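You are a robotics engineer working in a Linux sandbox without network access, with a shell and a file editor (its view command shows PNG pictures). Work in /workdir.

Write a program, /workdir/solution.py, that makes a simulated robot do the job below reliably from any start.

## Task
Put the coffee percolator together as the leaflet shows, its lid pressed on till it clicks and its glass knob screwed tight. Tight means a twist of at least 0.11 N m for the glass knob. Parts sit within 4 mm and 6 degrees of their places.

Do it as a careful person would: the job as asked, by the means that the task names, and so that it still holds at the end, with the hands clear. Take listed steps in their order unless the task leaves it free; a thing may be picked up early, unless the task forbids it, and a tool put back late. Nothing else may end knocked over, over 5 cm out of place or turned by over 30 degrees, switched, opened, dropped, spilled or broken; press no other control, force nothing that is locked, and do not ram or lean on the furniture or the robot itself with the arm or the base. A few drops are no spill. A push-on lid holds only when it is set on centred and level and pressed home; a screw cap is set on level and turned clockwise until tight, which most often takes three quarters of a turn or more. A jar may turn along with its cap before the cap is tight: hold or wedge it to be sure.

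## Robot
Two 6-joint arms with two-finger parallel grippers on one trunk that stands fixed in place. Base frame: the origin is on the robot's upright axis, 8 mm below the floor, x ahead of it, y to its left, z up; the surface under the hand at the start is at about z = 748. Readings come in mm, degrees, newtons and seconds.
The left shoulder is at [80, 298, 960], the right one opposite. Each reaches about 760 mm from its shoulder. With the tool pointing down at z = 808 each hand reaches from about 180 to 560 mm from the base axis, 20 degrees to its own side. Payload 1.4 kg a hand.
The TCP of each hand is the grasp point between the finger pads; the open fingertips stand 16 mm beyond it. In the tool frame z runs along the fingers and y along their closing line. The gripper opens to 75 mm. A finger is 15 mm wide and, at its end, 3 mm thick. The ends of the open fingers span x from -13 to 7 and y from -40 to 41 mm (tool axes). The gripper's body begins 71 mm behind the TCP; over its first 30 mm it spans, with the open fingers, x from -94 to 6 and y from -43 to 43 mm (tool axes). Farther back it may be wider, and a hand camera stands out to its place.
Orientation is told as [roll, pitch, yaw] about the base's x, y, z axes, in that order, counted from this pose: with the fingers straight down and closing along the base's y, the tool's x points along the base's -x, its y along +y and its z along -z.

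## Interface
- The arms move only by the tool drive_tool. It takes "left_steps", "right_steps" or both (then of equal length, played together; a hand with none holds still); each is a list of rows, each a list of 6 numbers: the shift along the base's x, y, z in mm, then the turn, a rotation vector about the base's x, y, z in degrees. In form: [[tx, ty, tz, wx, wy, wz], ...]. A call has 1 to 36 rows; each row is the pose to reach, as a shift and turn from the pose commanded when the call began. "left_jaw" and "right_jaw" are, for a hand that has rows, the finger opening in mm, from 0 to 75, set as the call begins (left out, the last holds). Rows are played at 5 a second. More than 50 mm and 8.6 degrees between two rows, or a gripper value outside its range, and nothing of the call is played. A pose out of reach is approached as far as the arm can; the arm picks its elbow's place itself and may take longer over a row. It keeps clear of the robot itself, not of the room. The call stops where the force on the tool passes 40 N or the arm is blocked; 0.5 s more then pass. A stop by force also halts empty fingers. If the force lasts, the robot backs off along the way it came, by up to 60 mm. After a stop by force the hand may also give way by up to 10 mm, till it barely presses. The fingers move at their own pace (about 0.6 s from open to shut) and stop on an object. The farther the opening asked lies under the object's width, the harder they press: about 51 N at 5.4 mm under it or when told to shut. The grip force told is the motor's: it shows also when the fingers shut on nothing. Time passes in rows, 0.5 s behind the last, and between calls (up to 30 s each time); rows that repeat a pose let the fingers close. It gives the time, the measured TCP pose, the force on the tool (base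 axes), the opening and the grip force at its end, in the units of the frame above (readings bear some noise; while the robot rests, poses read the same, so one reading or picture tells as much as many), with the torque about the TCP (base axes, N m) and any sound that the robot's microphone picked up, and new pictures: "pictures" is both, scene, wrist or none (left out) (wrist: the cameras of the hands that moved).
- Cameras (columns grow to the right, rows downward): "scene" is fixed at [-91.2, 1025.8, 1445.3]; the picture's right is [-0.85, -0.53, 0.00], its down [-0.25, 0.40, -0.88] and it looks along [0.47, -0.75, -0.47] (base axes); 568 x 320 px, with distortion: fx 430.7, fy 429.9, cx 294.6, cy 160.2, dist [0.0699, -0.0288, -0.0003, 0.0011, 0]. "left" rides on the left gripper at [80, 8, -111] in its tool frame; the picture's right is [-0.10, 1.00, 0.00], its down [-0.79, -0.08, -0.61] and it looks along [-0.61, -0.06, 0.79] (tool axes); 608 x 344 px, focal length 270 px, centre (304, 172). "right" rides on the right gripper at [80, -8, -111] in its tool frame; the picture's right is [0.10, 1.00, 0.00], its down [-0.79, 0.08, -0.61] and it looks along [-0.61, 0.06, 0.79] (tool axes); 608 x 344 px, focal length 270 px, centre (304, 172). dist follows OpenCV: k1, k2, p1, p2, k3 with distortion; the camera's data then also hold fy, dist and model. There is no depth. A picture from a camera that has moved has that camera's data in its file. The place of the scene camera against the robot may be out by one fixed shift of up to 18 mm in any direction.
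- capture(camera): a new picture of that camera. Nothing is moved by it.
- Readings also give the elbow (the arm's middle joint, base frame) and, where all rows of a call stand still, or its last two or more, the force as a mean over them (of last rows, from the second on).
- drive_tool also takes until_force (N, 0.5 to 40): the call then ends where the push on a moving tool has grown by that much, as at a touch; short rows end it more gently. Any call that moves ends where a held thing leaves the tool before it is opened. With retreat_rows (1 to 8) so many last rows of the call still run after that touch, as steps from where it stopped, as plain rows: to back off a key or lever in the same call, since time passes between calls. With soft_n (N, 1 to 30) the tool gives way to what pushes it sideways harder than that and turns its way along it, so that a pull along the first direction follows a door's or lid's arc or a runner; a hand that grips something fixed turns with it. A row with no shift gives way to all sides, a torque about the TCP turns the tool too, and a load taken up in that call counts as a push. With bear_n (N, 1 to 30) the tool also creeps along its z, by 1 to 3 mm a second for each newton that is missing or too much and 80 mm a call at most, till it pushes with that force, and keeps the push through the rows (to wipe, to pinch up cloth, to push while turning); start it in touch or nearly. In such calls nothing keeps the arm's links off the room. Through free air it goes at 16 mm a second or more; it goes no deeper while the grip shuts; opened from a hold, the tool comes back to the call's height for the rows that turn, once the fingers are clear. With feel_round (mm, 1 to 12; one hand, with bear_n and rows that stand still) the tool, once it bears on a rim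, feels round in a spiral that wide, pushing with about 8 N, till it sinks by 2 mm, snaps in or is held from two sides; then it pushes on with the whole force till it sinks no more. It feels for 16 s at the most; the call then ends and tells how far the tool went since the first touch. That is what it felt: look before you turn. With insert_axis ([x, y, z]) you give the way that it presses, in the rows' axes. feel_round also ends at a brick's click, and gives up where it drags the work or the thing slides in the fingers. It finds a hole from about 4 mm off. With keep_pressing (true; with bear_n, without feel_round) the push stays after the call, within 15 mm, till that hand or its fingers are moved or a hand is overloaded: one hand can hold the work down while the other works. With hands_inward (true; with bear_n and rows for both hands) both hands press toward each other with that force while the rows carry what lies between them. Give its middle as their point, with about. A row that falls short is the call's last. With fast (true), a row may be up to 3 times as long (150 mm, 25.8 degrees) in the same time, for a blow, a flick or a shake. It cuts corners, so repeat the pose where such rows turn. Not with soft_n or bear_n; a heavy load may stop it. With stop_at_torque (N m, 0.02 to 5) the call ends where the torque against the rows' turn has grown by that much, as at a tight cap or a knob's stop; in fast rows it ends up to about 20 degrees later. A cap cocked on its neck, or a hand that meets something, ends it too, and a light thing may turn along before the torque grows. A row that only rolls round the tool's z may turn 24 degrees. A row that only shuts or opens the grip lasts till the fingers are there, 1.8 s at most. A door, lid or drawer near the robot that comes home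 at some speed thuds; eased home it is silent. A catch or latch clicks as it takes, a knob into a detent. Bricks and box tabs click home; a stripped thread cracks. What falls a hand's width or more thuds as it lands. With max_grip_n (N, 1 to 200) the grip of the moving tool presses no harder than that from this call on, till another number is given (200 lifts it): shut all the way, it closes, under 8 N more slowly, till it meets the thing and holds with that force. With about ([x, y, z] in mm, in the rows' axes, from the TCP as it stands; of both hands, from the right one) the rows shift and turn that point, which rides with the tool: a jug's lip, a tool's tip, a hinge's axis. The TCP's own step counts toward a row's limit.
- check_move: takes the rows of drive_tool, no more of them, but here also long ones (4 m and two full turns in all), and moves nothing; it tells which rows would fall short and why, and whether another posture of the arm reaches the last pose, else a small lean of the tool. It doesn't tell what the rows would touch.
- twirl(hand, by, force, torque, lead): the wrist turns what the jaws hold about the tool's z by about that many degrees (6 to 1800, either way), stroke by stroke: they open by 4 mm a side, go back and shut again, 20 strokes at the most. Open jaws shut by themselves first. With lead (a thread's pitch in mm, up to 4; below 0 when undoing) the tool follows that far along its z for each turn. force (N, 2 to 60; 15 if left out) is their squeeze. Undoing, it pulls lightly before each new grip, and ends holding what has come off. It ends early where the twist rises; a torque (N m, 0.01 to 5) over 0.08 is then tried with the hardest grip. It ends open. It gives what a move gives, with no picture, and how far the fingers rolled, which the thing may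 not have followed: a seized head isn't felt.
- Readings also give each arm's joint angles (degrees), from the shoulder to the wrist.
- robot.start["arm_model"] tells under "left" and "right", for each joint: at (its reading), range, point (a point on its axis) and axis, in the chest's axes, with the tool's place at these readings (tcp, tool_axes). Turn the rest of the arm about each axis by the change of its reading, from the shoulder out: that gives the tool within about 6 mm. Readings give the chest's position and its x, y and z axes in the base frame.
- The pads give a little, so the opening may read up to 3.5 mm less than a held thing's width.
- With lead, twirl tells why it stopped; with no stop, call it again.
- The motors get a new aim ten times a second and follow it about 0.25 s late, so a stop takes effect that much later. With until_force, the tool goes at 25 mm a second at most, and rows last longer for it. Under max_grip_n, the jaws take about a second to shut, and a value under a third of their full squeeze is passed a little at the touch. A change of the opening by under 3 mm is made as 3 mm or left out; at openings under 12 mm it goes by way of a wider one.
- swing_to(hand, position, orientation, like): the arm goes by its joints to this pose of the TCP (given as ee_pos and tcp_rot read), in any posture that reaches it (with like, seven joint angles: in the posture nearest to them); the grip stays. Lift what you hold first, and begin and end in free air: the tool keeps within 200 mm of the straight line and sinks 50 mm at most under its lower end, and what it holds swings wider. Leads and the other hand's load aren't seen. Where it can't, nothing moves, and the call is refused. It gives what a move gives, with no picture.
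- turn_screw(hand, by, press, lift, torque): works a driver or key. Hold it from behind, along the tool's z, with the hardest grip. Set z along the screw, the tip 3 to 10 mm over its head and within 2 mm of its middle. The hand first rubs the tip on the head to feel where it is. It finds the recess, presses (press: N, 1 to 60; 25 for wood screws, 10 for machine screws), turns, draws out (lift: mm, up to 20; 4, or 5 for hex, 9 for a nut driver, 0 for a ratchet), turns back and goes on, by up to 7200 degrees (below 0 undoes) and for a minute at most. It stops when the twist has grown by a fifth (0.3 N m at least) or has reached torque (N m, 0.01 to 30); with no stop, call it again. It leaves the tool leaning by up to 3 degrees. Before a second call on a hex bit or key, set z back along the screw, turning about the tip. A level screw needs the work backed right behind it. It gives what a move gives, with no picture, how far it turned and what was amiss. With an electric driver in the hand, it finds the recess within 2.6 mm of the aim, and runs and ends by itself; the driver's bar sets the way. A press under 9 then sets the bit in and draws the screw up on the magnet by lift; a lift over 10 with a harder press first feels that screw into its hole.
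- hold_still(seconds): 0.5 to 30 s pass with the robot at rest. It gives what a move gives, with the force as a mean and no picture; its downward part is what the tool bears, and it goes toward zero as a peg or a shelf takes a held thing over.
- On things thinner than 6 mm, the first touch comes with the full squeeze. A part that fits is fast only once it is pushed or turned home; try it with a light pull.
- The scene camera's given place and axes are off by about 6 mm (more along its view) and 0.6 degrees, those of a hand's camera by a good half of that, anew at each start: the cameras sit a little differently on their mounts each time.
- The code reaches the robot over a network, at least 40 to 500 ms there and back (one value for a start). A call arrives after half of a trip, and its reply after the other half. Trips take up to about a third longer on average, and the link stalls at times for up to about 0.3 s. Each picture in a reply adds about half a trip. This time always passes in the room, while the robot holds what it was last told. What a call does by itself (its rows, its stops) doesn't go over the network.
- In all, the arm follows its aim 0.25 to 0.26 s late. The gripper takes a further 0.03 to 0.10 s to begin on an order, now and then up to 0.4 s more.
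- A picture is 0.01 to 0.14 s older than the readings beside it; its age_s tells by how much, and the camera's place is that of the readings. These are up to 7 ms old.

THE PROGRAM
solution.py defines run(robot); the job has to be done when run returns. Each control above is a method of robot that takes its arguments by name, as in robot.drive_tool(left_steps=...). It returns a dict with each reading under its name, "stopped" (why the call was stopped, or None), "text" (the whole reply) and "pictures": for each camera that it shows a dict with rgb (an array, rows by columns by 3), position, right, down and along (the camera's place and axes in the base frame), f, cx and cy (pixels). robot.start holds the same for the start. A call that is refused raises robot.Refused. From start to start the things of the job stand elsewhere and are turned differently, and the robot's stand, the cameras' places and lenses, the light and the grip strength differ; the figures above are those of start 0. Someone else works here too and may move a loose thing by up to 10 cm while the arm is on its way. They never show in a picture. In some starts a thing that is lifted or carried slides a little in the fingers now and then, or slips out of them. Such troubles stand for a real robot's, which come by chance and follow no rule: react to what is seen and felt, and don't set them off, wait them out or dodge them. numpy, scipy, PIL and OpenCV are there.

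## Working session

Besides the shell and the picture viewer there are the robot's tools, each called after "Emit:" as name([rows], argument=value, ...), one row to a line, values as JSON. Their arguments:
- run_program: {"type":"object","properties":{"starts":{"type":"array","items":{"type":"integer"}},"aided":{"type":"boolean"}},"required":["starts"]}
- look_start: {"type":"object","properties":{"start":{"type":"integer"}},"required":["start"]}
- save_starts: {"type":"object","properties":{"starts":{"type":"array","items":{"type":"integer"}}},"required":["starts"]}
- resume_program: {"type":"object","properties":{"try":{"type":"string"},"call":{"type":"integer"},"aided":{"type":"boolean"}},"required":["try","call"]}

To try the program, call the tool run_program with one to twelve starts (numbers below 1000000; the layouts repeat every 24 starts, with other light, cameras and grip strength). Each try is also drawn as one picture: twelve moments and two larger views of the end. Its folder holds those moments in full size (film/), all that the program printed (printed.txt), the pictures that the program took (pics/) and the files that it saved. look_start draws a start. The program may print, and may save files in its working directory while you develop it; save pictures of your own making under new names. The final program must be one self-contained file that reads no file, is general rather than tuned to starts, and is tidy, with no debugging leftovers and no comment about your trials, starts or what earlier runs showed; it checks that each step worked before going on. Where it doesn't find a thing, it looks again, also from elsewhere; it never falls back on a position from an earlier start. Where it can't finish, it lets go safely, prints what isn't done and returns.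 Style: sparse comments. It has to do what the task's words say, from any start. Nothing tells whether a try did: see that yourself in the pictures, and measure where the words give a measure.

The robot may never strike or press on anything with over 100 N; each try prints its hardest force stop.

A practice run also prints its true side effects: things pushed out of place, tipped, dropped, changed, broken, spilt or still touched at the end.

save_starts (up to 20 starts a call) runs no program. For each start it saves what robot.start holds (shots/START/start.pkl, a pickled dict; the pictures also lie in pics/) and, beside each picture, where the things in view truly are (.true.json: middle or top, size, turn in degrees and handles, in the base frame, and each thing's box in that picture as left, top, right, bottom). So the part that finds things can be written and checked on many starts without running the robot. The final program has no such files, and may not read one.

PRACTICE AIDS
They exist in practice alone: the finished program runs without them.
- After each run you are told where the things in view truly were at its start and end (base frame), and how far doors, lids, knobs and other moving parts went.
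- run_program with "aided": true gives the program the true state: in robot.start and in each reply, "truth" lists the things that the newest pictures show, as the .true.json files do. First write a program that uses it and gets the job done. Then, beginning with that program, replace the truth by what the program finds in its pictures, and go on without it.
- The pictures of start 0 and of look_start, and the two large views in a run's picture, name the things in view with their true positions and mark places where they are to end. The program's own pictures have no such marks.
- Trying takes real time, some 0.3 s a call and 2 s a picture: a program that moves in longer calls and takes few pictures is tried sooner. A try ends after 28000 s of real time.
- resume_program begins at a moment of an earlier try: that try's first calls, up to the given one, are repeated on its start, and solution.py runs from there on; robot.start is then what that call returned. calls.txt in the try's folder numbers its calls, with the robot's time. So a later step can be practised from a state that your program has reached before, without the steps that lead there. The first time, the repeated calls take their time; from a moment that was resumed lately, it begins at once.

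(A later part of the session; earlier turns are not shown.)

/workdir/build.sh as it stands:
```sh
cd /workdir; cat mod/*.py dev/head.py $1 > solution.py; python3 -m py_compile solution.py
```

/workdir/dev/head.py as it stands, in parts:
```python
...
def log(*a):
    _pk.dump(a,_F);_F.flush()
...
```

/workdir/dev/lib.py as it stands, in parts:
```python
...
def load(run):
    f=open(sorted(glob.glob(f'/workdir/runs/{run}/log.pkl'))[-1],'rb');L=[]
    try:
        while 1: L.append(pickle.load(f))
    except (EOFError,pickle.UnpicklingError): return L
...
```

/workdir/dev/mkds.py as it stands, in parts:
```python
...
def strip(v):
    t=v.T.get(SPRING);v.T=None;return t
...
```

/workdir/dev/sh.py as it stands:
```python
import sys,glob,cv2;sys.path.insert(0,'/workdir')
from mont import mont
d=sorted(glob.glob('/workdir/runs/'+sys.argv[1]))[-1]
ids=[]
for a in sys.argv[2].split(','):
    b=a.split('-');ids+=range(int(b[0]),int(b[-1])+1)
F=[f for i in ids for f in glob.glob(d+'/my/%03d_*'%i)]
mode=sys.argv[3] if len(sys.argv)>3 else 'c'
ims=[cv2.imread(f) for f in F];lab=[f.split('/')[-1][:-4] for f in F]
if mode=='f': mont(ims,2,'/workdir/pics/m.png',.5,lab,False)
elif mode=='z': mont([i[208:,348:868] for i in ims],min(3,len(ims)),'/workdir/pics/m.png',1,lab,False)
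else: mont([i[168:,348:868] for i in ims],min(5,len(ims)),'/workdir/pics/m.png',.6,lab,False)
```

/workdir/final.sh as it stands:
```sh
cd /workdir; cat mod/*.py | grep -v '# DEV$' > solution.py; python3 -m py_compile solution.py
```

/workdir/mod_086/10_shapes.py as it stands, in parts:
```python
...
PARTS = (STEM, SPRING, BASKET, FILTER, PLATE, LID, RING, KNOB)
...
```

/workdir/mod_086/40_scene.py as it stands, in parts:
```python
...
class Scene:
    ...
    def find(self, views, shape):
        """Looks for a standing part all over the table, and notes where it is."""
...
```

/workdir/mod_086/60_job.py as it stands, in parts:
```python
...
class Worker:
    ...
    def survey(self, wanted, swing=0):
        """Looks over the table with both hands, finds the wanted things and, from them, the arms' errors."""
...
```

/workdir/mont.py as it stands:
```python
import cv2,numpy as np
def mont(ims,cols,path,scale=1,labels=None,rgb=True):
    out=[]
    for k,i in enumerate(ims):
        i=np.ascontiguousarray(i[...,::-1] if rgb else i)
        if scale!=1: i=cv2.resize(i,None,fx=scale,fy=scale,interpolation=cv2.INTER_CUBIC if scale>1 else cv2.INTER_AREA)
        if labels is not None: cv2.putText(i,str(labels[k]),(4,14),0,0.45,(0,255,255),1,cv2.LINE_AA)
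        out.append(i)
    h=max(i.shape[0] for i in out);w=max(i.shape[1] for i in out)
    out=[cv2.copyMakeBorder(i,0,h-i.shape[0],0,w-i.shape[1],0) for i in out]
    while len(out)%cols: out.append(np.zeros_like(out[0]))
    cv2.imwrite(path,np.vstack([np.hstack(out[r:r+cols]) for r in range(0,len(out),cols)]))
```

```bash
cd /workdir; grep -n -A14 '^rake\|#[0-9]*rake ' runs/087_start515/log.txt | cut -c1-220 | head -70; echo; grep -n -B3 -A3 'stopped\|SETBACK' runs/087_start515/log.txt | cut -c1-220 | head -40; echo; grep -n -A8 'rake ' runs/087_start1125/log.txt | cut -c1-220 | head -20; grep -n -B4 'SETBACK' runs/087_start1125/log.txt | cut -c1-220; head -12 runs/087_start9/log.txt | cut -c1-200
```

```text
33:rake spring left 28.47 32.0 83.99 [796.62 273.58 747.68] ([796.0, 273.0, 758.0], [748.0, 768.0], 'yaw', 68.0, 'tilt', 0)
34-== ck 85 rake 143.7
35-#12([746.0, 319.0, 758.0], [748.0, 768.0], 'yaw', 55.0, 'tilt', 0)
36-#13== ck 91 over pot 156.0
37-#14#15 held stem [  0.2  -7.8 172.7] t0.7 [(0.84, 71), (0.74, 349), (0.76, 146)] T[ -0.2  -5.4 171. ] t1 
38-== ck 103 settle 169.0
39-#16#17 seat stem [-0.3  0.6  4.5] t0.0 [(0.61, 42), (0.83, 26)] T[-1.2  2.6  4. ] t1 
40-  find spring 0.42 [747.   319.06 747.69] 0.57
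41-table 747.69 handle 135 ([584.0, 98.0, 823.0], [748.0, 898.0], 'yaw', 134.0, 'tilt', 0)
42-#18 inspect [0.45 0.25 0.11 0.12 0.12 0.08 0.24] ([746.0, 319.0, 758.0], [748.0, 768.0], 'yaw', 55.0, 'tilt', 0)
43-spring left cost 33.23 pitch 49.5 h 9 t 220.5
44-#19 pick [(0.67, 53)] [2.77 1.56 4.65] [ 43.86  -6.43 -30.08]
45-#20 pick [(0.63, 71)] [1.93 2.31 7.86] [0.09 0.55 4.  ]
46-#21 pick [(0.57, 71)] [2.86 2.22 3.75] [ -5.5   -1.77 -19.99]
47-  !stopped 160 stopped in row 2 (left hand): the force on the tool passed its limit at 40 N (the readings are from after the stop); the commanded pose is now the measured one

44-#19 pick [(0.67, 53)] [2.77 1.56 4.65] [ 43.86  -6.43 -30.08]
45-#20 pick [(0.63, 71)] [1.93 2.31 7.86] [0.09 0.55 4.  ]
46-#21 pick [(0.57, 71)] [2.86 2.22 3.75] [ -5.5   -1.77 -19.99]
47:  !stopped 160 stopped in row 2 (left hand): the force on the tool passed its limit at 40 N (the readings are from after the stop); the commanded pose is now the measured one
48:SETBACK stopped in row 2 (left hand): the force on the tool passed its limit at 40 N (the readings are from after the stop); the commanded pose is now the measured one
49-  find pot 0.46 [595.3   89.4  747.68] 0.69
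50-  find lid 0.65 [471.65 -78.39 746.76] 0.76
51-  find filter 0.69 [473.64 308.55 747.  ] 0.77
--
74-#25 pick [(0.6, 53)] [ 2.77 -0.19  4.27] [ 44.29 -11.65 -28.44]
75-#26 pick [(0.61, 71)] [2.45 1.42 7.28] [0.42 2.64 3.3 ]
76-#27 pick [(0.42, 71)] [3.61 1.99 7.54] [-2.07  0.66 -4.61]
77:SETBACK the spring is not where it was
78-  find pot 0.47 [594.81  88.47 747.33] 0.7
79-  find lid 0.69 [470.84 -78.32 746.87] 0.79
80-  find filter 0.71 [473.24 308.33 747.19] 0.79

33:rake spring left 4.0 47.0 74.25 [746.17  58.6  746.58] ([745.0, 57.0, 760.0], [750.0, 770.0], 'yaw', 110.0, 'tilt', 0)
34:== ck 84 rake 180.3
35-#12([694.0, 112.0, 760.0], [750.0, 770.0], 'yaw', 100.0, 'tilt', 0)
36-#13== ck 91 over pot 197.3
37-#14#15 held stem [ -0.6  -4.9 170. ] t1.2 [(0.62, 68), (0.89, 165), (0.69, 294), (0.68, 152)] T[  2.8  -0.8 166. ] t2 
38-== ck 105 settle 216.6
39-#16#17 seat stem [-0.1  0.5  4.3] t0.0 [(0.78, 141), (0.6, 30)] T[0.8 1.2 4. ] t0 
40-  find spring 0.48 [692.5  113.03 746.64] 0.72
41-table 746.67 handle 324 ([443.0, 80.0, 825.0], [750.0, 900.0], 'yaw', -36.0, 'tilt', 0)
42-#18 inspect [0.63 0.45 0.26 0.31 0.29 0.3  0.5 ] ([694.0, 112.0, 760.0], [750.0, 770.0], 'yaw', 100.0, 'tilt', 0)
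79-#57#58 stem stem [-1.2  0.8  4.7] t0.0 [(0.74, 24), (0.71, 24)] T[-1.2  1.2  4. ] t0 
80-== ck 240 plate 440.4
81-plate right cost 1.0 pitch 30.0 h 5 t 440.4
82-#59 pick [(0.07, 307)] [-1.35  1.38  2.49] [ 27.87   6.04 -42.5 ]
83:SETBACK the plate is not where it was
mount [0.09 0.09 0.12 0.2  0.38 0.38 0.2  0.38 0.38 0.08 0.38 0.38 0.06 0.03 0.05] [3.23 1.57 1.94]
mount [0.07 0.04 0.09 0.1  0.39 0.11 0.39 0.39 0.39 0.39 0.39 0.39 0.11 0.06 0.16] [ 0.32 -1.24 -0.7 ]
  find pot 0.44 [721.82 214.68 736.37] 0.67
  find lid 0.52 [ 746.88 -117.47  736.72] 0.7
  find filter 0.76 [430.06 169.95 737.53] 0.75
  find seal ring 0.63 [563.51 136.66 737.27] 0.81
  find basket 0.75 [552.14   5.91 737.15] 0.68
  find plate 0.09 [521.2  260.59 737.71] 0.22
  find stem 0.55 [510.28 265.66 737.72] 0.72
  find knob 0.59 [627.69 -56.76 738.16] 0.67
  find spring 0.16 [729.49 385.71 738.15] 0.53
table 738.17 handle 252 ([718.0, 206.0, 817.0], [742.0, 892.0], 'yaw', -111.0, 'tilt', 0)
```

```bash
cd /workdir && sed -n 145,163p runs/087_start515/calls.txt | cut -c1-200; python3 - <<'E'
import pickle,numpy as np
np.set_printoptions(precision=2,suppress=True,linewidth=200)
f=open('runs/087_start515/log.pkl','rb');L=[]
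while 1:
    try:L.append(pickle.load(f))
    except EOFError:break
k=[i for i,l in enumerate(L) if l[0]=='tap' and abs(l[5][2]+19.99)<.6]
print(k)
for l in L[k[0]-14:k[0]+3] if k else []:
    if l[0]=='tap': print('tap',l[2],l[3],l[4],l[5])
    else: print('move',l[2][-1],l[5])
if not k:
    for i,l in enumerate(L[:110]):
        if i>55: print(i,*( ('tap',l[2],l[4],l[5]) if l[0]=='tap' else ('move',l[1],l[2][-1],l[5])))
E
python3 dev/sh.py 087_start515 19-21 f
```

```text
145 235.6 s drive_tool
146 236.6 s drive_tool
147 237.6 s drive_tool
148 238.6 s drive_tool
149 239.6 s drive_tool
150 240.7 s drive_tool
151 241.7 s drive_tool
152 242.7 s drive_tool
153 243.7 s drive_tool
154 244.7 s drive_tool
155 245.7 s drive_tool
156 246.7 s drive_tool
157 247.7 s drive_tool
158 249.5 s drive_tool
159 249.8 s capture
160 251.1 s drive_tool
161 251.9 s swing_to
162 256.7 s drive_tool
163 258.5 s drive_tool
[]
56 move left [-20.93  44.43 -36.48 -46.52   2.14   3.07] [-21.02  44.71 -37.02 -46.46   1.87   2.95]Traceback (most recent call last):
  File "<stdin>", line 14, in <module>
KeyError: -1
```

View /workdir/pics/m.png

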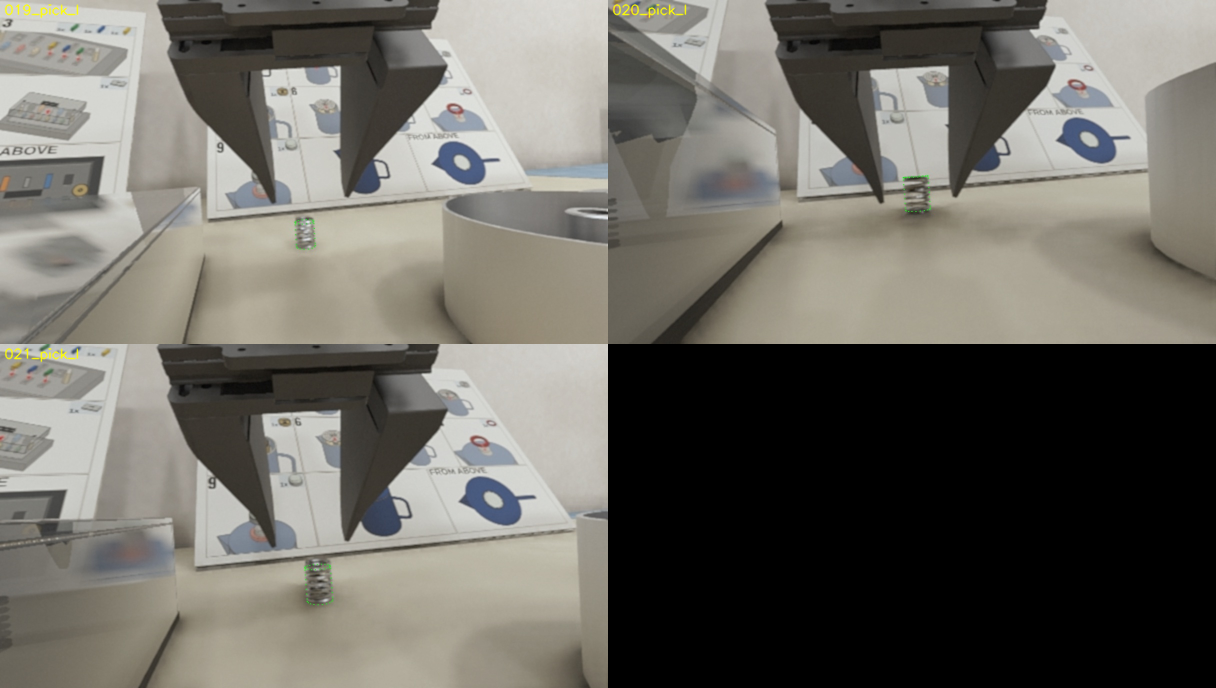

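```bash
cd /workdir && python3 - <<'E'
import pickle,numpy as np
np.set_printoptions(precision=2,suppress=True,linewidth=200)
f=open('runs/087_start515/log.pkl','rb');L=[]
while 1:
    try:L.append(pickle.load(f))
    except EOFError:break
L=[l for l in L if l[0] in('tap','move')]
k=[i for i,l in enumerate(L) if l[0]=='tap' and abs(l[5][2]-4)<.02 and abs(l[5][1]-.55)<.02]
print(k)
for l in L[k[0]-6:k[0]+20]:
    if l[0]=='tap': print('tap',l[2],l[4],l[5])
    else: print('move',l[2][0],l[2][-1],l[5])
E
sed -n 136,145p runs/087_start515/calls.txt; sed -n 80,110p runs/087_start515/log.txt | cut -c1-150 | grep -v 'find\|fallen'
```

```text
[67]
move [  5.86  55.58 -19.55 -88.74  14.25  12.36] [  5.    62.74 -28.86 -81.81  13.2   13.04] [  5.18  62.66 -28.21 -82.73  13.69  13.02]
move [  4.96  65.56 -32.74 -81.7   13.47  12.78] [  4.16  80.72 -57.82 -72.46  12.8   12.13] [  4.35  80.07 -56.39 -73.08  13.34  12.33]
tap [ 0.    0.53  0.   -0.98  0.31  0.22] [ 0.   -0.    0.    2.15  0.27  0.36] [ 1.72 -0.69 -3.31  0.2  -0.11  0.34]
tap [ 0.    0.    0.   -0.39  0.58  0.  ] [ 0.   -0.    0.    0.29  0.66  0.  ] [ 0.91 -1.73  1.73  0.06  0.54  0.66]
tap [ 0.   -0.23  0.   -0.3   0.21  0.19] [-0.    0.53  0.    1.05  0.04  0.14] [ 2.03 -0.48  3.56  0.48  0.42  1.11]
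tap [ 0.    0.    0.    0.73 -0.46  0.  ] [-0.   -0.    0.    0.45  0.51  0.  ] [-1.74  1.15 -2.68  0.29  1.61  1.39]
tap [-0.31 -0.55  0.    0.64 -1.7  -1.23] [0.39 0.72 0.   0.48 1.82 1.53] [0.09 0.55 4.   0.11 1.35 1.  ]
tap [ 0.    0.    0.   -0.4  -0.29 -0.15] [0.   0.   0.   0.6  0.12 0.14] [ 1.36  0.92  1.3   0.14  0.78 -0.97]
tap [-0.09 -0.36  0.    0.09 -0.52 -0.2 ] [ 0.03 -0.02 -0.    0.13  0.52  0.  ] [ 1.2   0.39  3.78  0.16  0.88 -1.17]
tap [ 0.   -0.22  0.    0.24  0.29  0.  ] [-0.    0.11 -0.    0.8   0.34  0.  ] [ 0.07 -0.93  1.94 -0.18  1.08 -1.54]
tap [ 0.    0.26  0.    0.25 -0.37  0.  ] [ 0.    1.21 -0.    0.62  0.44  0.  ] [-1.54  1.11 -3.88  0.02  1.33 -1.18]
tap [ 0.   -0.74  0.   -0.03  0.54  0.  ] [-0.    0.71 -0.    0.13  0.64 -0.  ] [ 2.84 -1.59  8.87 -0.21 -0.05 -1.63]
tap [ 0.    0.34  0.    0.85 -0.32  0.08] [-0.    1.66 -0.    1.64  0.23  0.26] [-3.91  0.88 -6.54  0.12  1.72 -1.08]
tap [ 0.   -0.8   0.    0.   -0.1  -0.22] [ 0.    0.68 -0.    0.   -0.04  0.01] [ 2.57  0.31  9.33 -0.1  -0.4  -1.1 ]
tap [0.   0.   0.   0.   0.49 0.  ] [-0.    0.   -0.    0.    0.47 -0.  ] [-0.06 -1.54  0.33 -0.11  0.33 -1.23]
tap [0.   0.25 0.   0.76 0.   0.27] [ 0.   -0.17  0.   -0.08  0.    0.46] [-3.41  0.02 -5.06  0.15  1.08 -0.84]
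tap [0.   0.19 0.   0.41 0.11 0.  ] [-0.    0.21 -0.    0.32  0.12  0.  ] [-2.04 -0.45 -3.31 -0.17  0.84 -0.56]
tap [ 0.    0.18  0.    0.5  -0.35 -0.24] [ 0.    0.92 -0.    0.93  0.4   0.25] [-2.32  0.79 -3.6  -0.11  0.82 -0.38]
tap [ 0.   -0.43  0.    0.    0.23  0.  ] [ 0.   -0.03 -0.    0.    0.27 -0.  ] [ 1.33 -0.62  5.13 -0.1  -0.41 -0.9 ]
move [  4.48  73.51 -49.61 -72.82  13.64  12.87] [ 12.54  -7.98  17.39 -16.75   1.67   3.67] [ 12.72  -8.14  17.26 -16.01   1.79   3.99]
move [  6.47  -5.49  15.2  -14.86   1.69   3.69] [  0.64  -2.3   12.55 -13.65   1.81   3.79] [  1.07  -2.26  12.52 -13.7    2.17   4.37]
move [ -4.91  -3.15  13.11 -13.61   2.22   4.19] [-34.15   0.69   8.04 -13.44   2.19   3.96] [-34.22   0.57   7.34 -13.52   2.91   4.06]
move [-35.26   6.48   1.08 -15.46   2.78   3.68] [-37.35  25.71 -23.16 -17.3    2.31   3.59] [-37.38  26.02 -23.9  -16.66   2.94   3.61]
move [-32.04  23.66 -20.35 -17.81   2.75   3.45] [ -4.49  26.28 -23.5  -17.22   1.98   3.53] [ -4.24  26.69 -24.22 -16.47   2.07   3.46]
move [ -6.86  26.75 -23.69 -17.94   3.17   6.53] [-18.79  31.04 -26.94 -22.46   9.07  23.01] [-18.94  30.78 -26.23 -22.96   8.97  22.94]
move [-17.14  24.78 -17.7  -24.51   7.81  19.15] [ 12.54  -7.98  17.39 -16.75   1.67   3.67] [ 12.03  -8.29  18.52 -17.33   1.74   3.5 ]
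136 220.6 s capture
137 227.4 s drive_tool
138 227.5 s capture
139 230.1 s drive_tool
140 231.2 s drive_tool
141 232.3 s drive_tool
142 233.3 s drive_tool
143 234.3 s drive_tool
144 234.4 s capture
145 235.6 s drive_tool
table 747.64 handle 135 ([584.0, 98.0, 823.0], [748.0, 898.0], 'yaw', 134.0, 'tilt', 0)
#28 inspect [0.43 0.22 0.07 0.1  0.12 0.08 0.18] ([746.0, 319.0, 758.0], [748.0, 768.0], 'yaw', 55.0, 'tilt', 0)
== ck 237 spring 431.6
#29#30 seat stem [-0.6  0.8  4.5] t0.0 [(0.6, 44), (0.89, 26)] T[-1.2  2.6  4. ] t1 
spring left cost 30.55 pitch 49.5 h 9 t 441.4
#31 pick [(0.62, 53)] [2.8  1.97 3.89] [ 43.21  -9.88 -32.84]
#32 pick [(0.6, 73)] [1.84 3.26 6.54] [-1.82  0.77  3.6 ]
#33 pick [(0.51, 71)] [2.31 3.5  6.72] [-0.21  1.4   0.74]
 grip 13.2 15.3
== ck 256 over pot 468.1
#34#35 held spri [ -3.8  -0.2 175.9] t1.0 [] T[ -4.2   0.6 177. ] t1 T[-1.2  2.6  4. ] t1
#36#37 held spri [ -1.4   0.3 171.6] t1.7 [] T[ -1.2   0.6 170. ] t1 T[-1.2  2.6  4. ] t1
#38#39 held spri [ -0.2  -0.1 167. ] t0.9 [] T[ -1.2   0.6 166. ] t0 T[-1.2  2.6  4. ] t1
```

```bash
cd /workdir && python3 - <<'E'
from dev.ed import sub
sub('70','''        for shape in 2 * PARTS[1:]:
''','''        if missing := set(PARTS[1:]) - set(self.scene.things):
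            self.survey(missing)
        for shape in 2 * PARTS[1:]:
''')
E
sh build.sh
```

```text
(no output)
```

Emit:
run_program(starts=[9,177,1089,1019], aided=true)

```text
start 9: the program ran to its end; ended at 1179 s after 629 calls; force stops 0; side effects: none; picture: runs/088_start9/film.png
truly, at the start (base frame, mm): percolator pot middle [718.0, 206.0, 817.0], turned -111.0 degrees; pump stem middle [510.0, 266.0, 820.0], turned 25.0 degrees; stem spring middle [734.0, 386.0, 752.0], turned 138.0 degrees; coffee basket middle [552.0, 8.0, 762.0], turned -61.0 degrees; mesh filter middle [430.0, 171.0, 758.0], turned -42.0 degrees; spreader plate middle [851.0, 104.0, 749.0], turned 129.0 degrees; seal ring middle [563.0, 138.0, 746.0], turned 46.0 degrees; percolator lid middle [751.0, -116.0, 761.0], turned -149.0 degrees; glass knob middle [627.0, -55.0, 757.0], turned -63.0 degrees; cover thumb nut middle [287.0, 350.0, 748.0], turned -47.0 degrees; panel cover middle [452.0, 430.0, 773.0], turned 43.0 degrees; fuse panel middle [298.0, 587.0, 793.0], turned -47.0 degrees
truly, at the end (base frame, mm): percolator pot middle [324.0, 274.0, 817.0], turned 177.0 degrees; spreader plate middle [335.0, 274.0, 878.0], turned -138.0 degrees; seal ring middle [337.0, 273.0, 908.0], turned 58.0 degrees; percolator lid middle [337.0, 273.0, 903.0], turned -97.0 degrees; glass knob middle [337.0, 273.0, 927.0], turned -39.0 degrees; panel cover middle [452.0, 430.0, 773.0], turned 43.0 degrees; fuse panel middle [298.0, 587.0, 793.0], turned -47.0 degrees
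The percolator is assembled.

start 177: the program ran to its end; ended at 1014 s after 632 calls; force stops 0; side effects: none; picture: runs/088_start177/film.png
truly, at the start (base frame, mm): percolator pot middle [718.0, 206.0, 823.0], turned -111.0 degrees; pump stem middle [510.0, 266.0, 827.0], turned 25.0 degrees; stem spring middle [734.0, 386.0, 758.0], turned 138.0 degrees; coffee basket middle [552.0, 8.0, 768.0], turned -61.0 degrees; mesh filter middle [430.0, 171.0, 765.0], turned -42.0 degrees; spreader plate middle [851.0, 104.0, 755.0], turned 129.0 degrees; seal ring middle [563.0, 138.0, 752.0], turned 46.0 degrees; percolator lid middle [751.0, -116.0, 767.0], turned -149.0 degrees; glass knob middle [627.0, -55.0, 764.0], turned -63.0 degrees; cover thumb nut middle [287.0, 350.0, 754.0], turned -47.0 degrees; cover thumb nut middle [235.0, 405.0, 754.0], turned -47.0 degrees; panel cover middle [452.0, 430.0, 780.0], turned 43.0 degrees; fuse panel middle [298.0, 587.0, 799.0], turned -47.0 degrees; spares holder middle [102.0, 554.0, 758.0], turned -47.0 degrees
truly, at the end (base frame, mm): percolator pot middle [328.0, 276.0, 823.0], turned 171.0 degrees; spreader plate middle [341.0, 274.0, 885.0], turned -126.0 degrees; seal ring middle [340.0, 273.0, 914.0], turned 53.0 degrees; percolator lid middle [341.0, 274.0, 909.0], turned -97.0 degrees; glass knob middle [341.0, 274.0, 934.0], turned -37.0 degrees; panel cover middle [452.0, 430.0, 780.0], turned 43.0 degrees; fuse panel middle [298.0, 587.0, 799.0], turned -47.0 degrees; spares holder middle [102.0, 554.0, 758.0], turned -47.0 degrees
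The percolator is assembled.

start 1089: the program ran to its end; ended at 1624 s after 882 calls; force stops 0; side effects: none; picture: runs/088_start1089/film.png
truly, at the start (base frame, mm): percolator pot middle [718.0, 205.0, 824.0], turned -111.0 degrees; pump stem middle [510.0, 266.0, 827.0], turned 25.0 degrees; stem spring middle [734.0, 386.0, 759.0], turned 138.0 degrees; coffee basket middle [552.0, 7.0, 769.0], turned -61.0 degrees; mesh filter middle [430.0, 171.0, 765.0], turned -42.0 degrees; spreader plate middle [851.0, 103.0, 756.0], turned 129.0 degrees; seal ring middle [563.0, 138.0, 753.0], turned 46.0 degrees; percolator lid middle [750.0, -116.0, 768.0], turned -149.0 degrees; glass knob middle [627.0, -56.0, 764.0], turned -64.0 degrees; cover thumb nut middle [287.0, 350.0, 755.0], turned -47.0 degrees; cover thumb nut middle [236.0, 405.0, 755.0], turned -47.0 degrees; panel cover middle [452.0, 430.0, 780.0], turned 43.0 degrees; fuse panel middle [298.0, 587.0, 799.0], turned -47.0 degrees; spares holder middle [102.0, 554.0, 758.0], turned -47.0 degrees
truly, at the end (base frame, mm): percolator pot middle [324.0, 277.0, 824.0], turned 170.0 degrees; spreader plate middle [335.0, 276.0, 885.0], turned 153.0 degrees; seal ring middle [338.0, 274.0, 915.0], turned 55.0 degrees; percolator lid middle [337.0, 274.0, 910.0], turned -107.0 degrees; glass knob middle [337.0, 274.0, 934.0], turned -39.0 degrees; panel cover middle [445.0, 432.0, 780.0], turned 44.0 degrees; fuse panel middle [298.0, 587.0, 799.0], turned -47.0 degrees
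Setback: the spring is out of reach
Setback: the spring is not where it was
The percolator is assembled.

start 1019: the program ran to its end; ended at 1069 s after 677 calls; force stops 0; side effects: none; picture: runs/088_start1019/film.png
truly, at the start (base frame, mm): percolator pot middle [686.0, 99.0, 823.0], turned 171.0 degrees; pump stem middle [496.0, 118.0, 826.0], turned 65.0 degrees; stem spring middle [796.0, 273.0, 758.0], turned 68.0 degrees; coffee basket middle [626.0, 249.0, 768.0], turned -108.0 degrees; mesh filter middle [472.0, 308.0, 764.0], turned 27.0 degrees; spreader plate middle [761.0, -61.0, 755.0], turned 127.0 degrees; seal ring middle [616.0, -89.0, 752.0], turned -107.0 degrees; percolator lid middle [470.0, -79.0, 767.0], turned 88.0 degrees; glass knob middle [483.0, 29.0, 763.0], turned 77.0 degrees; rubber grommet middle [523.0, -423.0, 754.0], turned -88.0 degrees; rubber grommet middle [524.0, -475.0, 754.0], turned -88.0 degrees; burner thumb nut middle [526.0, -532.0, 754.0], turned -88.0 degrees; large burner cap middle [607.0, -409.0, 752.0], turned -88.0 degrees; large flame ring middle [605.0, -498.0, 752.0], turned -88.0 degrees; large burner head middle [608.0, -586.0, 759.0], turned -88.0 degrees
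truly, at the end (base frame, mm): percolator pot middle [589.0, 104.0, 823.0], turned 123.0 degrees; seal ring middle [596.0, 94.0, 914.0], turned -20.0 degrees; percolator lid middle [596.0, 93.0, 909.0], turned 96.0 degrees; glass knob middle [596.0, 93.0, 933.0], turned 98.0 degrees; rubber grommet middle [523.0, -423.0, 754.0], turned -88.0 degrees; rubber grommet middle [524.0, -475.0, 754.0], turned -88.0 degrees; burner thumb nut middle [526.0, -532.0, 754.0], turned -88.0 degrees; large burner cap middle [607.0, -409.0, 752.0], turned -88.0 degrees; large flame ring middle [605.0, -498.0, 752.0], turned -88.0 degrees; panel cover middle [644.0, 445.0, 779.0], turned 2.0 degrees
The percolator is assembled.
```

```bash
cd /workdir; for s in 9 177 1089 1019; do grep -A3 'rake [ps]' runs/088_start$s/log.txt | cut -c1-170; done; grep -v 'find\|fallen?' runs/088_start1089/log.txt | sed -n 25,90p | cut -c1-190
```

```text
rake plate left 5.05 57.0 71.96 [848.56 100.43 737.96] ([851.0, 104.0, 749.0], [742.0, 756.0], 'yaw', 129.0, 'tilt', 0)
== ck 108 rake 223.4
#12([774.0, 122.0, 749.0], [742.0, 756.0], 'yaw', 131.0, 'tilt', 0)
#13== ck 115 over pot 242.7
rake plate left 7.0 57.0 75.39 [847.27 101.71 745.43] ([851.0, 104.0, 755.0], [748.0, 762.0], 'yaw', 129.0, 'tilt', 0)
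== ck 110 rake 195.1
#12([780.0, 133.0, 755.0], [748.0, 762.0], 'yaw', 135.0, 'tilt', 0)
#13== ck 117 over pot 212.5
rake plate left 5.71 57.0 74.82 [849.22 102.14 745.29] ([851.0, 103.0, 756.0], [749.0, 763.0], 'yaw', 129.0, 'tilt', 0)
== ck 134 rake 256.8
#14([773.0, 122.0, 756.0], [749.0, 763.0], 'yaw', 129.0, 'tilt', 0)
#15== ck 141 over pot 276.2
rake spring left 33.9 32.0 84.31 [795.14 271.98 747.99] ([796.0, 273.0, 758.0], [748.0, 768.0], 'yaw', 68.0, 'tilt', 0)
== ck 86 rake 154.6
#12([742.0, 321.0, 758.0], [748.0, 768.0], 'yaw', 61.0, 'tilt', 0)
#13== ck 92 over pot 168.2
#12#13 seat stem [-0.   0.2  4.1] t0.2 [(0.77, 123), (0.74, 30)] T[-1.3  0.2  4. ] t0 
 grip 6.5 53.7
rake plate left 5.71 57.0 74.82 [849.22 102.14 745.29] ([851.0, 103.0, 756.0], [749.0, 763.0], 'yaw', 129.0, 'tilt', 0)
== ck 134 rake 256.8
#14([773.0, 122.0, 756.0], [749.0, 763.0], 'yaw', 129.0, 'tilt', 0)
#15== ck 141 over pot 276.2
#16#17 held stem [  0.9  -3.6 169.4] t0.9 [(0.52, 106), (0.83, 193), (0.76, 295), (0.75, 152)] T[ -1.3  -0.8 166. ] t1 
== ck 153 settle 291.8
#18#19 seat stem [ 0.3 -0.   4.5] t0.2 [(0.74, 148), (0.79, 30)] T[-2.3  1.2  4. ] t0 
table 745.61 handle 180 ([328.0, 276.0, 824.0], [749.0, 899.0], 'yaw', 179.0, 'tilt', 0)
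rearrange? spring 1177.2 10.16
spring left cost 10.16 pitch 51.0 h 9 t 344.6
#20 pick [(0.69, 53)] [ 0.66 -1.66  4.96] [ 42.92   4.87 -28.1 ]
#21 pick [(0.69, 74)] [ 1.55 -2.9   6.56] [-0.06 -1.25  1.34]
 grip 14.0 15.4
 stand 35.93 [530.   340.   759.61] -22.2 3
table 745.61 handle 174 ([328.0, 276.0, 824.0], [749.0, 899.0], 'yaw', 179.0, 'tilt', 0)
 inspect [0 0 0 0 0 0 0] ([533.0, 362.0, 755.0], [746.0, 765.0], 'yaw', 147.0, 'tilt', 90)
rearrange? lid 1687.82 51.75
SETBACK the spring is out of reach
table 746.76 handle 177 ([328.0, 276.0, 824.0], [749.0, 899.0], 'yaw', 179.0, 'tilt', 0)
#22#23 inspect [0.31 0.4  0.64 0.77 0.61 0.36 0.23] ([533.0, 362.0, 755.0], [746.0, 765.0], 'yaw', 147.0, 'tilt', 90)
== ck 254 spring 483.5
#24#25 seat stem [-0.6  1.1  4.1] t0.2 [(0.75, 150), (0.72, 30)] T[-2.3  1.2  4. ] t0 
stand up spring [1000, 225, 236] ([533.0, 362.0, 755.0], [746.0, 765.0], 'yaw', 147.0, 'tilt', 90)
spring left cost 40.59 pitch 15.0 h 10 t 495.1
#26 pick [(0.66, 53)] [0.16 2.47 1.95] [ -3.76  -2.96 -56.12]
#27 pick [(0.62, 66)] [-1.75  5.28  3.16] [-1.43  1.44 -0.04]
 grip 13.3 16.2
 stand 184.04 [530.25 220.65 767.36] 268.09 1
table 746.76 handle 177 ([328.0, 276.0, 824.0], [749.0, 899.0], 'yaw', 179.0, 'tilt', 0)
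#28 inspect [-0.23 -0.13 -0.1  -0.11 -0.17 -0.22 -0.19] ([531.0, 229.0, 755.0], [746.0, 765.0], 'yaw', -179.0, 'tilt', 90)
stand up spring [1000, 95] ([531.0, 229.0, 755.0], [746.0, 765.0], 'yaw', -179.0, 'tilt', 90)
spring left cost 53.31 pitch 15.0 h 10 t 596.0
#29 pick [(0.35, 42)] [6.1  1.32 1.72] [-11.34 -15.4  -51.22]
SETBACK the spring is not where it was
table 747.0 handle 174 ([328.0, 276.0, 824.0], [749.0, 899.0], 'yaw', 179.0, 'tilt', 0)
#30#31 inspect [0.31 0.33 0.47 0.79 1.04 0.85 0.45] ([531.0, 229.0, 755.0], [746.0, 765.0], 'yaw', -179.0, 'tilt', 90)
== ck 339 spring 667.7
#32#33 seat stem [-0.9  1.1  4. ] t0.0 [(0.77, 131), (0.85, 30)] T[-2.3  1.2  4. ] t0 
stand up spring [1000, 38, 54] ([531.0, 229.0, 755.0], [746.0, 765.0], 'yaw', -179.0, 'tilt', 90)
spring left cost 14.77 pitch 15.0 h 10 t 678.8
#34 pick [(0.68, 53)] [2.93 2.82 1.91] [  0.94 -29.2  -43.92]
#35 pick [(0.72, 52)] [2.29 2.46 1.51] [-0.99 -0.22 -2.3 ]
#36 pick [(0.61, 52)] [1.28 1.29 1.54] [-1.52 -1.14 -2.71]
#37 pick [(0.64, 52)] [1.91 2.72 1.57] [-3.24 -0.01 -2.94]
#38 pick [(0.69, 52)] [2.69 1.9  1.68] [-1.5  -0.47 -2.81]
 grip 13.3 12.4
 stand 18.0 [529.48 228.81 761.  ] 179.03 3
table 746.99 handle 177 ([328.0, 276.0, 824.0], [749.0, 899.0], 'yaw', 179.0, 'tilt', 0)
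#39#40 inspect [1.18 0.78 0.69 0.41 0.56 0.7  0.84] ([529.0, 225.0, 759.0], [749.0, 769.0], 'yaw', 89.0, 'tilt', 0)
spring left cost 1.28 pitch 21.0 h 9 t 858.1
#41 pick [(0.67, 48)] [1.67 0.82 2.15] [ 21.41   6.51 -51.89]
#42 pick [(0.63, 68)] [ 2.12 -0.64  1.69] [-0.07 -2.02 -1.46]
#43 pick [(0.64, 68)] [2.03 0.89 2.4 ] [0.09 1.21 0.94]
 grip 13.3 14.6
== ck 467 over pot 890.6
#44#45 held spri [ -0.3   0.2 185.3] t0.4 [] T[ -1.3   0.2 186. ] t0 T[-2.3  1.2  4. ] t0
#46#47 held spri [  1.    1.3 169.8] t0.7 [] T[ -1.3   1.2 169. ] t0 T[-2.3  1.2  4. ] t0
#48#49 held spri [ -4.5   1.4 146.1] t5.4 [] T[ -5.3   1.2 146. ] t5 T[-3.3  1.2  4. ] t1
== ck 480 settle 905.7
#50#51 seat stem [-0.9  0.9  4.3] t0.0 [(0.74, 152), (0.78, 30)] T[-2.3  1.2  4. ] t0 
== ck 486 basket 914.4
basket left cost 0.35 pitch 27.0 h 18 t 914.4
#52 pick [(0.62, 457)] [0.13 1.78 3.18] [ 21.12 -11.36 -47.41]
#53 pick [(0.62, 458), (0.64, 444)] [-0.36  1.49  3.57] [-1.54 -0.93  0.48]
```

```bash
cd /workdir && python3 - <<'E'
import glob,re
n=0
for f in sorted(glob.glob('runs/0[4-9]*/log.txt')):
    if int(f[5:8])<49: continue
    L=[l for l in open(f) if 'find' not in l and 'fallen?' not in l]
    for i,l in enumerate(L):
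        if l.startswith('spring ') and 'pitch' in l:
            blk=L[i:i+12]
            k=next((j for j,b in enumerate(blk) if b.startswith(' stand') or 'over pot' in b),None)
            if k and blk[k].startswith(' stand'):
                ins=next((b for b in blk[k:] if 'inspect' in b),'')
                print(f[5:-8],l.split()[5],blk[k-2].strip()[-60:],blk[k].strip()[6:],ins[ins.find('(['):].strip())
E
```

```text
049_start285 54.75 #12 pick [(0.67, 73)] [3.75 2.16 4.92] [ 1.18 -0.49  0.54] 32.81 [ 500.   -180.    746.44] 15.99 3 ([494.0, -185.0, 744.0], [734.0, 754.0], 'yaw', 126.0, 'tilt', 0)
053_start13 15.0 #26 pick [(0.7, 68)] [0.72 0.08 1.15] [ 0.92 -0.54  0.53] 87.95 [ 520.   -130.    763.57] -166.38 3 ([518.0, -130.0, 757.0], [747.0, 767.0], 'yaw', 139.0, 'tilt', 0)
053_start2 15.0 15 pick [(0.64, 58)] [ 1.68 -1.11  1.5 ] [ 1.24  0.72 -0.37] 192.32 [380.    20.   762.74] -206.8 1 ([388.0, 27.0, 752.0], [742.0, 762.0], 'yaw', -41.0, 'tilt', 90)
053_start2 15.0 25 pick [(0.75, 62)] [ 0.58 -0.34  2.21] [ 0.38 -0.04  0.12] 192.29 [380.    20.   762.85] 280.95 1 
053_start2 15.0 25 pick [(0.75, 62)] [ 0.58 -0.34  2.21] [ 0.38 -0.04  0.12] 192.29 [380.    20.   762.85] 280.95 1 ([432.0, 36.0, 752.0], [742.0, 762.0], 'yaw', 48.0, 'tilt', 90)
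053_start6 15.0 #16 pick [(0.7, 67)] [1.32 0.2  1.9 ] [ 0.4  -0.98 -0.7 ] 45.65 [460.    60.   760.07] -224.97 2 
063_start1059 54.75 #15 pick [(0.58, 68)] [2.41 1.5  4.05] [-0.23 -0.13  0.24] 32.18 [ 570.   -140.    760.66] -14.69 1 ([569.0, -139.0, 759.0], [749.0, 769.0], 'yaw', -154.0, 'tilt', 0)
064_start1059 54.0 #15 pick [(0.57, 68)] [1.53 0.32 3.71] [-1.29 -1.4  -0.36] 27.66 [ 570.  -140.   760.6] -14.75 1 ([571.0, -138.0, 759.0], [749.0, 769.0], 'yaw', -155.0, 'tilt', 0)
087_start9 49.5 #12 pick [(0.53, 68)] [ 1.81 -0.67  6.07] [0.3  1.14 0.07] 25.05 [580.   210.   752.17] -57.9 1 ([585.0, 206.0, 752.0], [742.0, 762.0], 'yaw', 79.0, 'tilt', 0)
088_start1089 51.0 21 pick [(0.69, 74)] [ 1.55 -2.9   6.56] [-0.06 -1.25  1.34] 35.93 [530.   340.   759.61] -22.2 3 ([533.0, 362.0, 755.0], [746.0, 765.0], 'yaw', 147.0, 'tilt', 90)
088_start1089 15.0 27 pick [(0.62, 66)] [-1.75  5.28  3.16] [-1.43  1.44 -0.04] 184.04 [530.25 220.65 767.36] 268.09 1 ([531.0, 229.0, 755.0], [746.0, 765.0], 'yaw', -179.0, 'tilt', 90)
088_start1089 15.0 #38 pick [(0.69, 52)] [2.69 1.9  1.68] [-1.5  -0.47 -2.81] 18.0 [529.48 228.81 761.  ] 179.03 3 ([529.0, 225.0, 759.0], [749.0, 769.0], 'yaw', 89.0, 'tilt', 0)
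088_start177 51.0 #19 pick [(0.71, 73)] [ 1.31 -0.09  3.86] [1.07 1.02 1.04] 42.51 [560.   370.   759.44] 41.85 3 ([563.0, 371.0, 758.0], [748.0, 768.0], 'yaw', 180.0, 'tilt', 0)
088_start9 51.0 20 pick [(0.59, 68)] [ 0.66 -0.36  4.29] [-0.09  0.85  0.57] 28.95 [570.   370.   751.88] 40.99 1 ([571.0, 369.0, 752.0], [742.0, 762.0], 'yaw', 177.0, 'tilt', 0)
```

```bash
cd /workdir && sh final.sh && python3 dev/unused.py; cp -r mod mod_089; cp solution.py final_089.py; wc -l solution.py; grep -c DEV solution.py
```

```text
def run
local map_table bare 1073
local map_table bare 1077
local map_table bare 1079
arg put_knob hold
130 0
2185 solution.py
0
```

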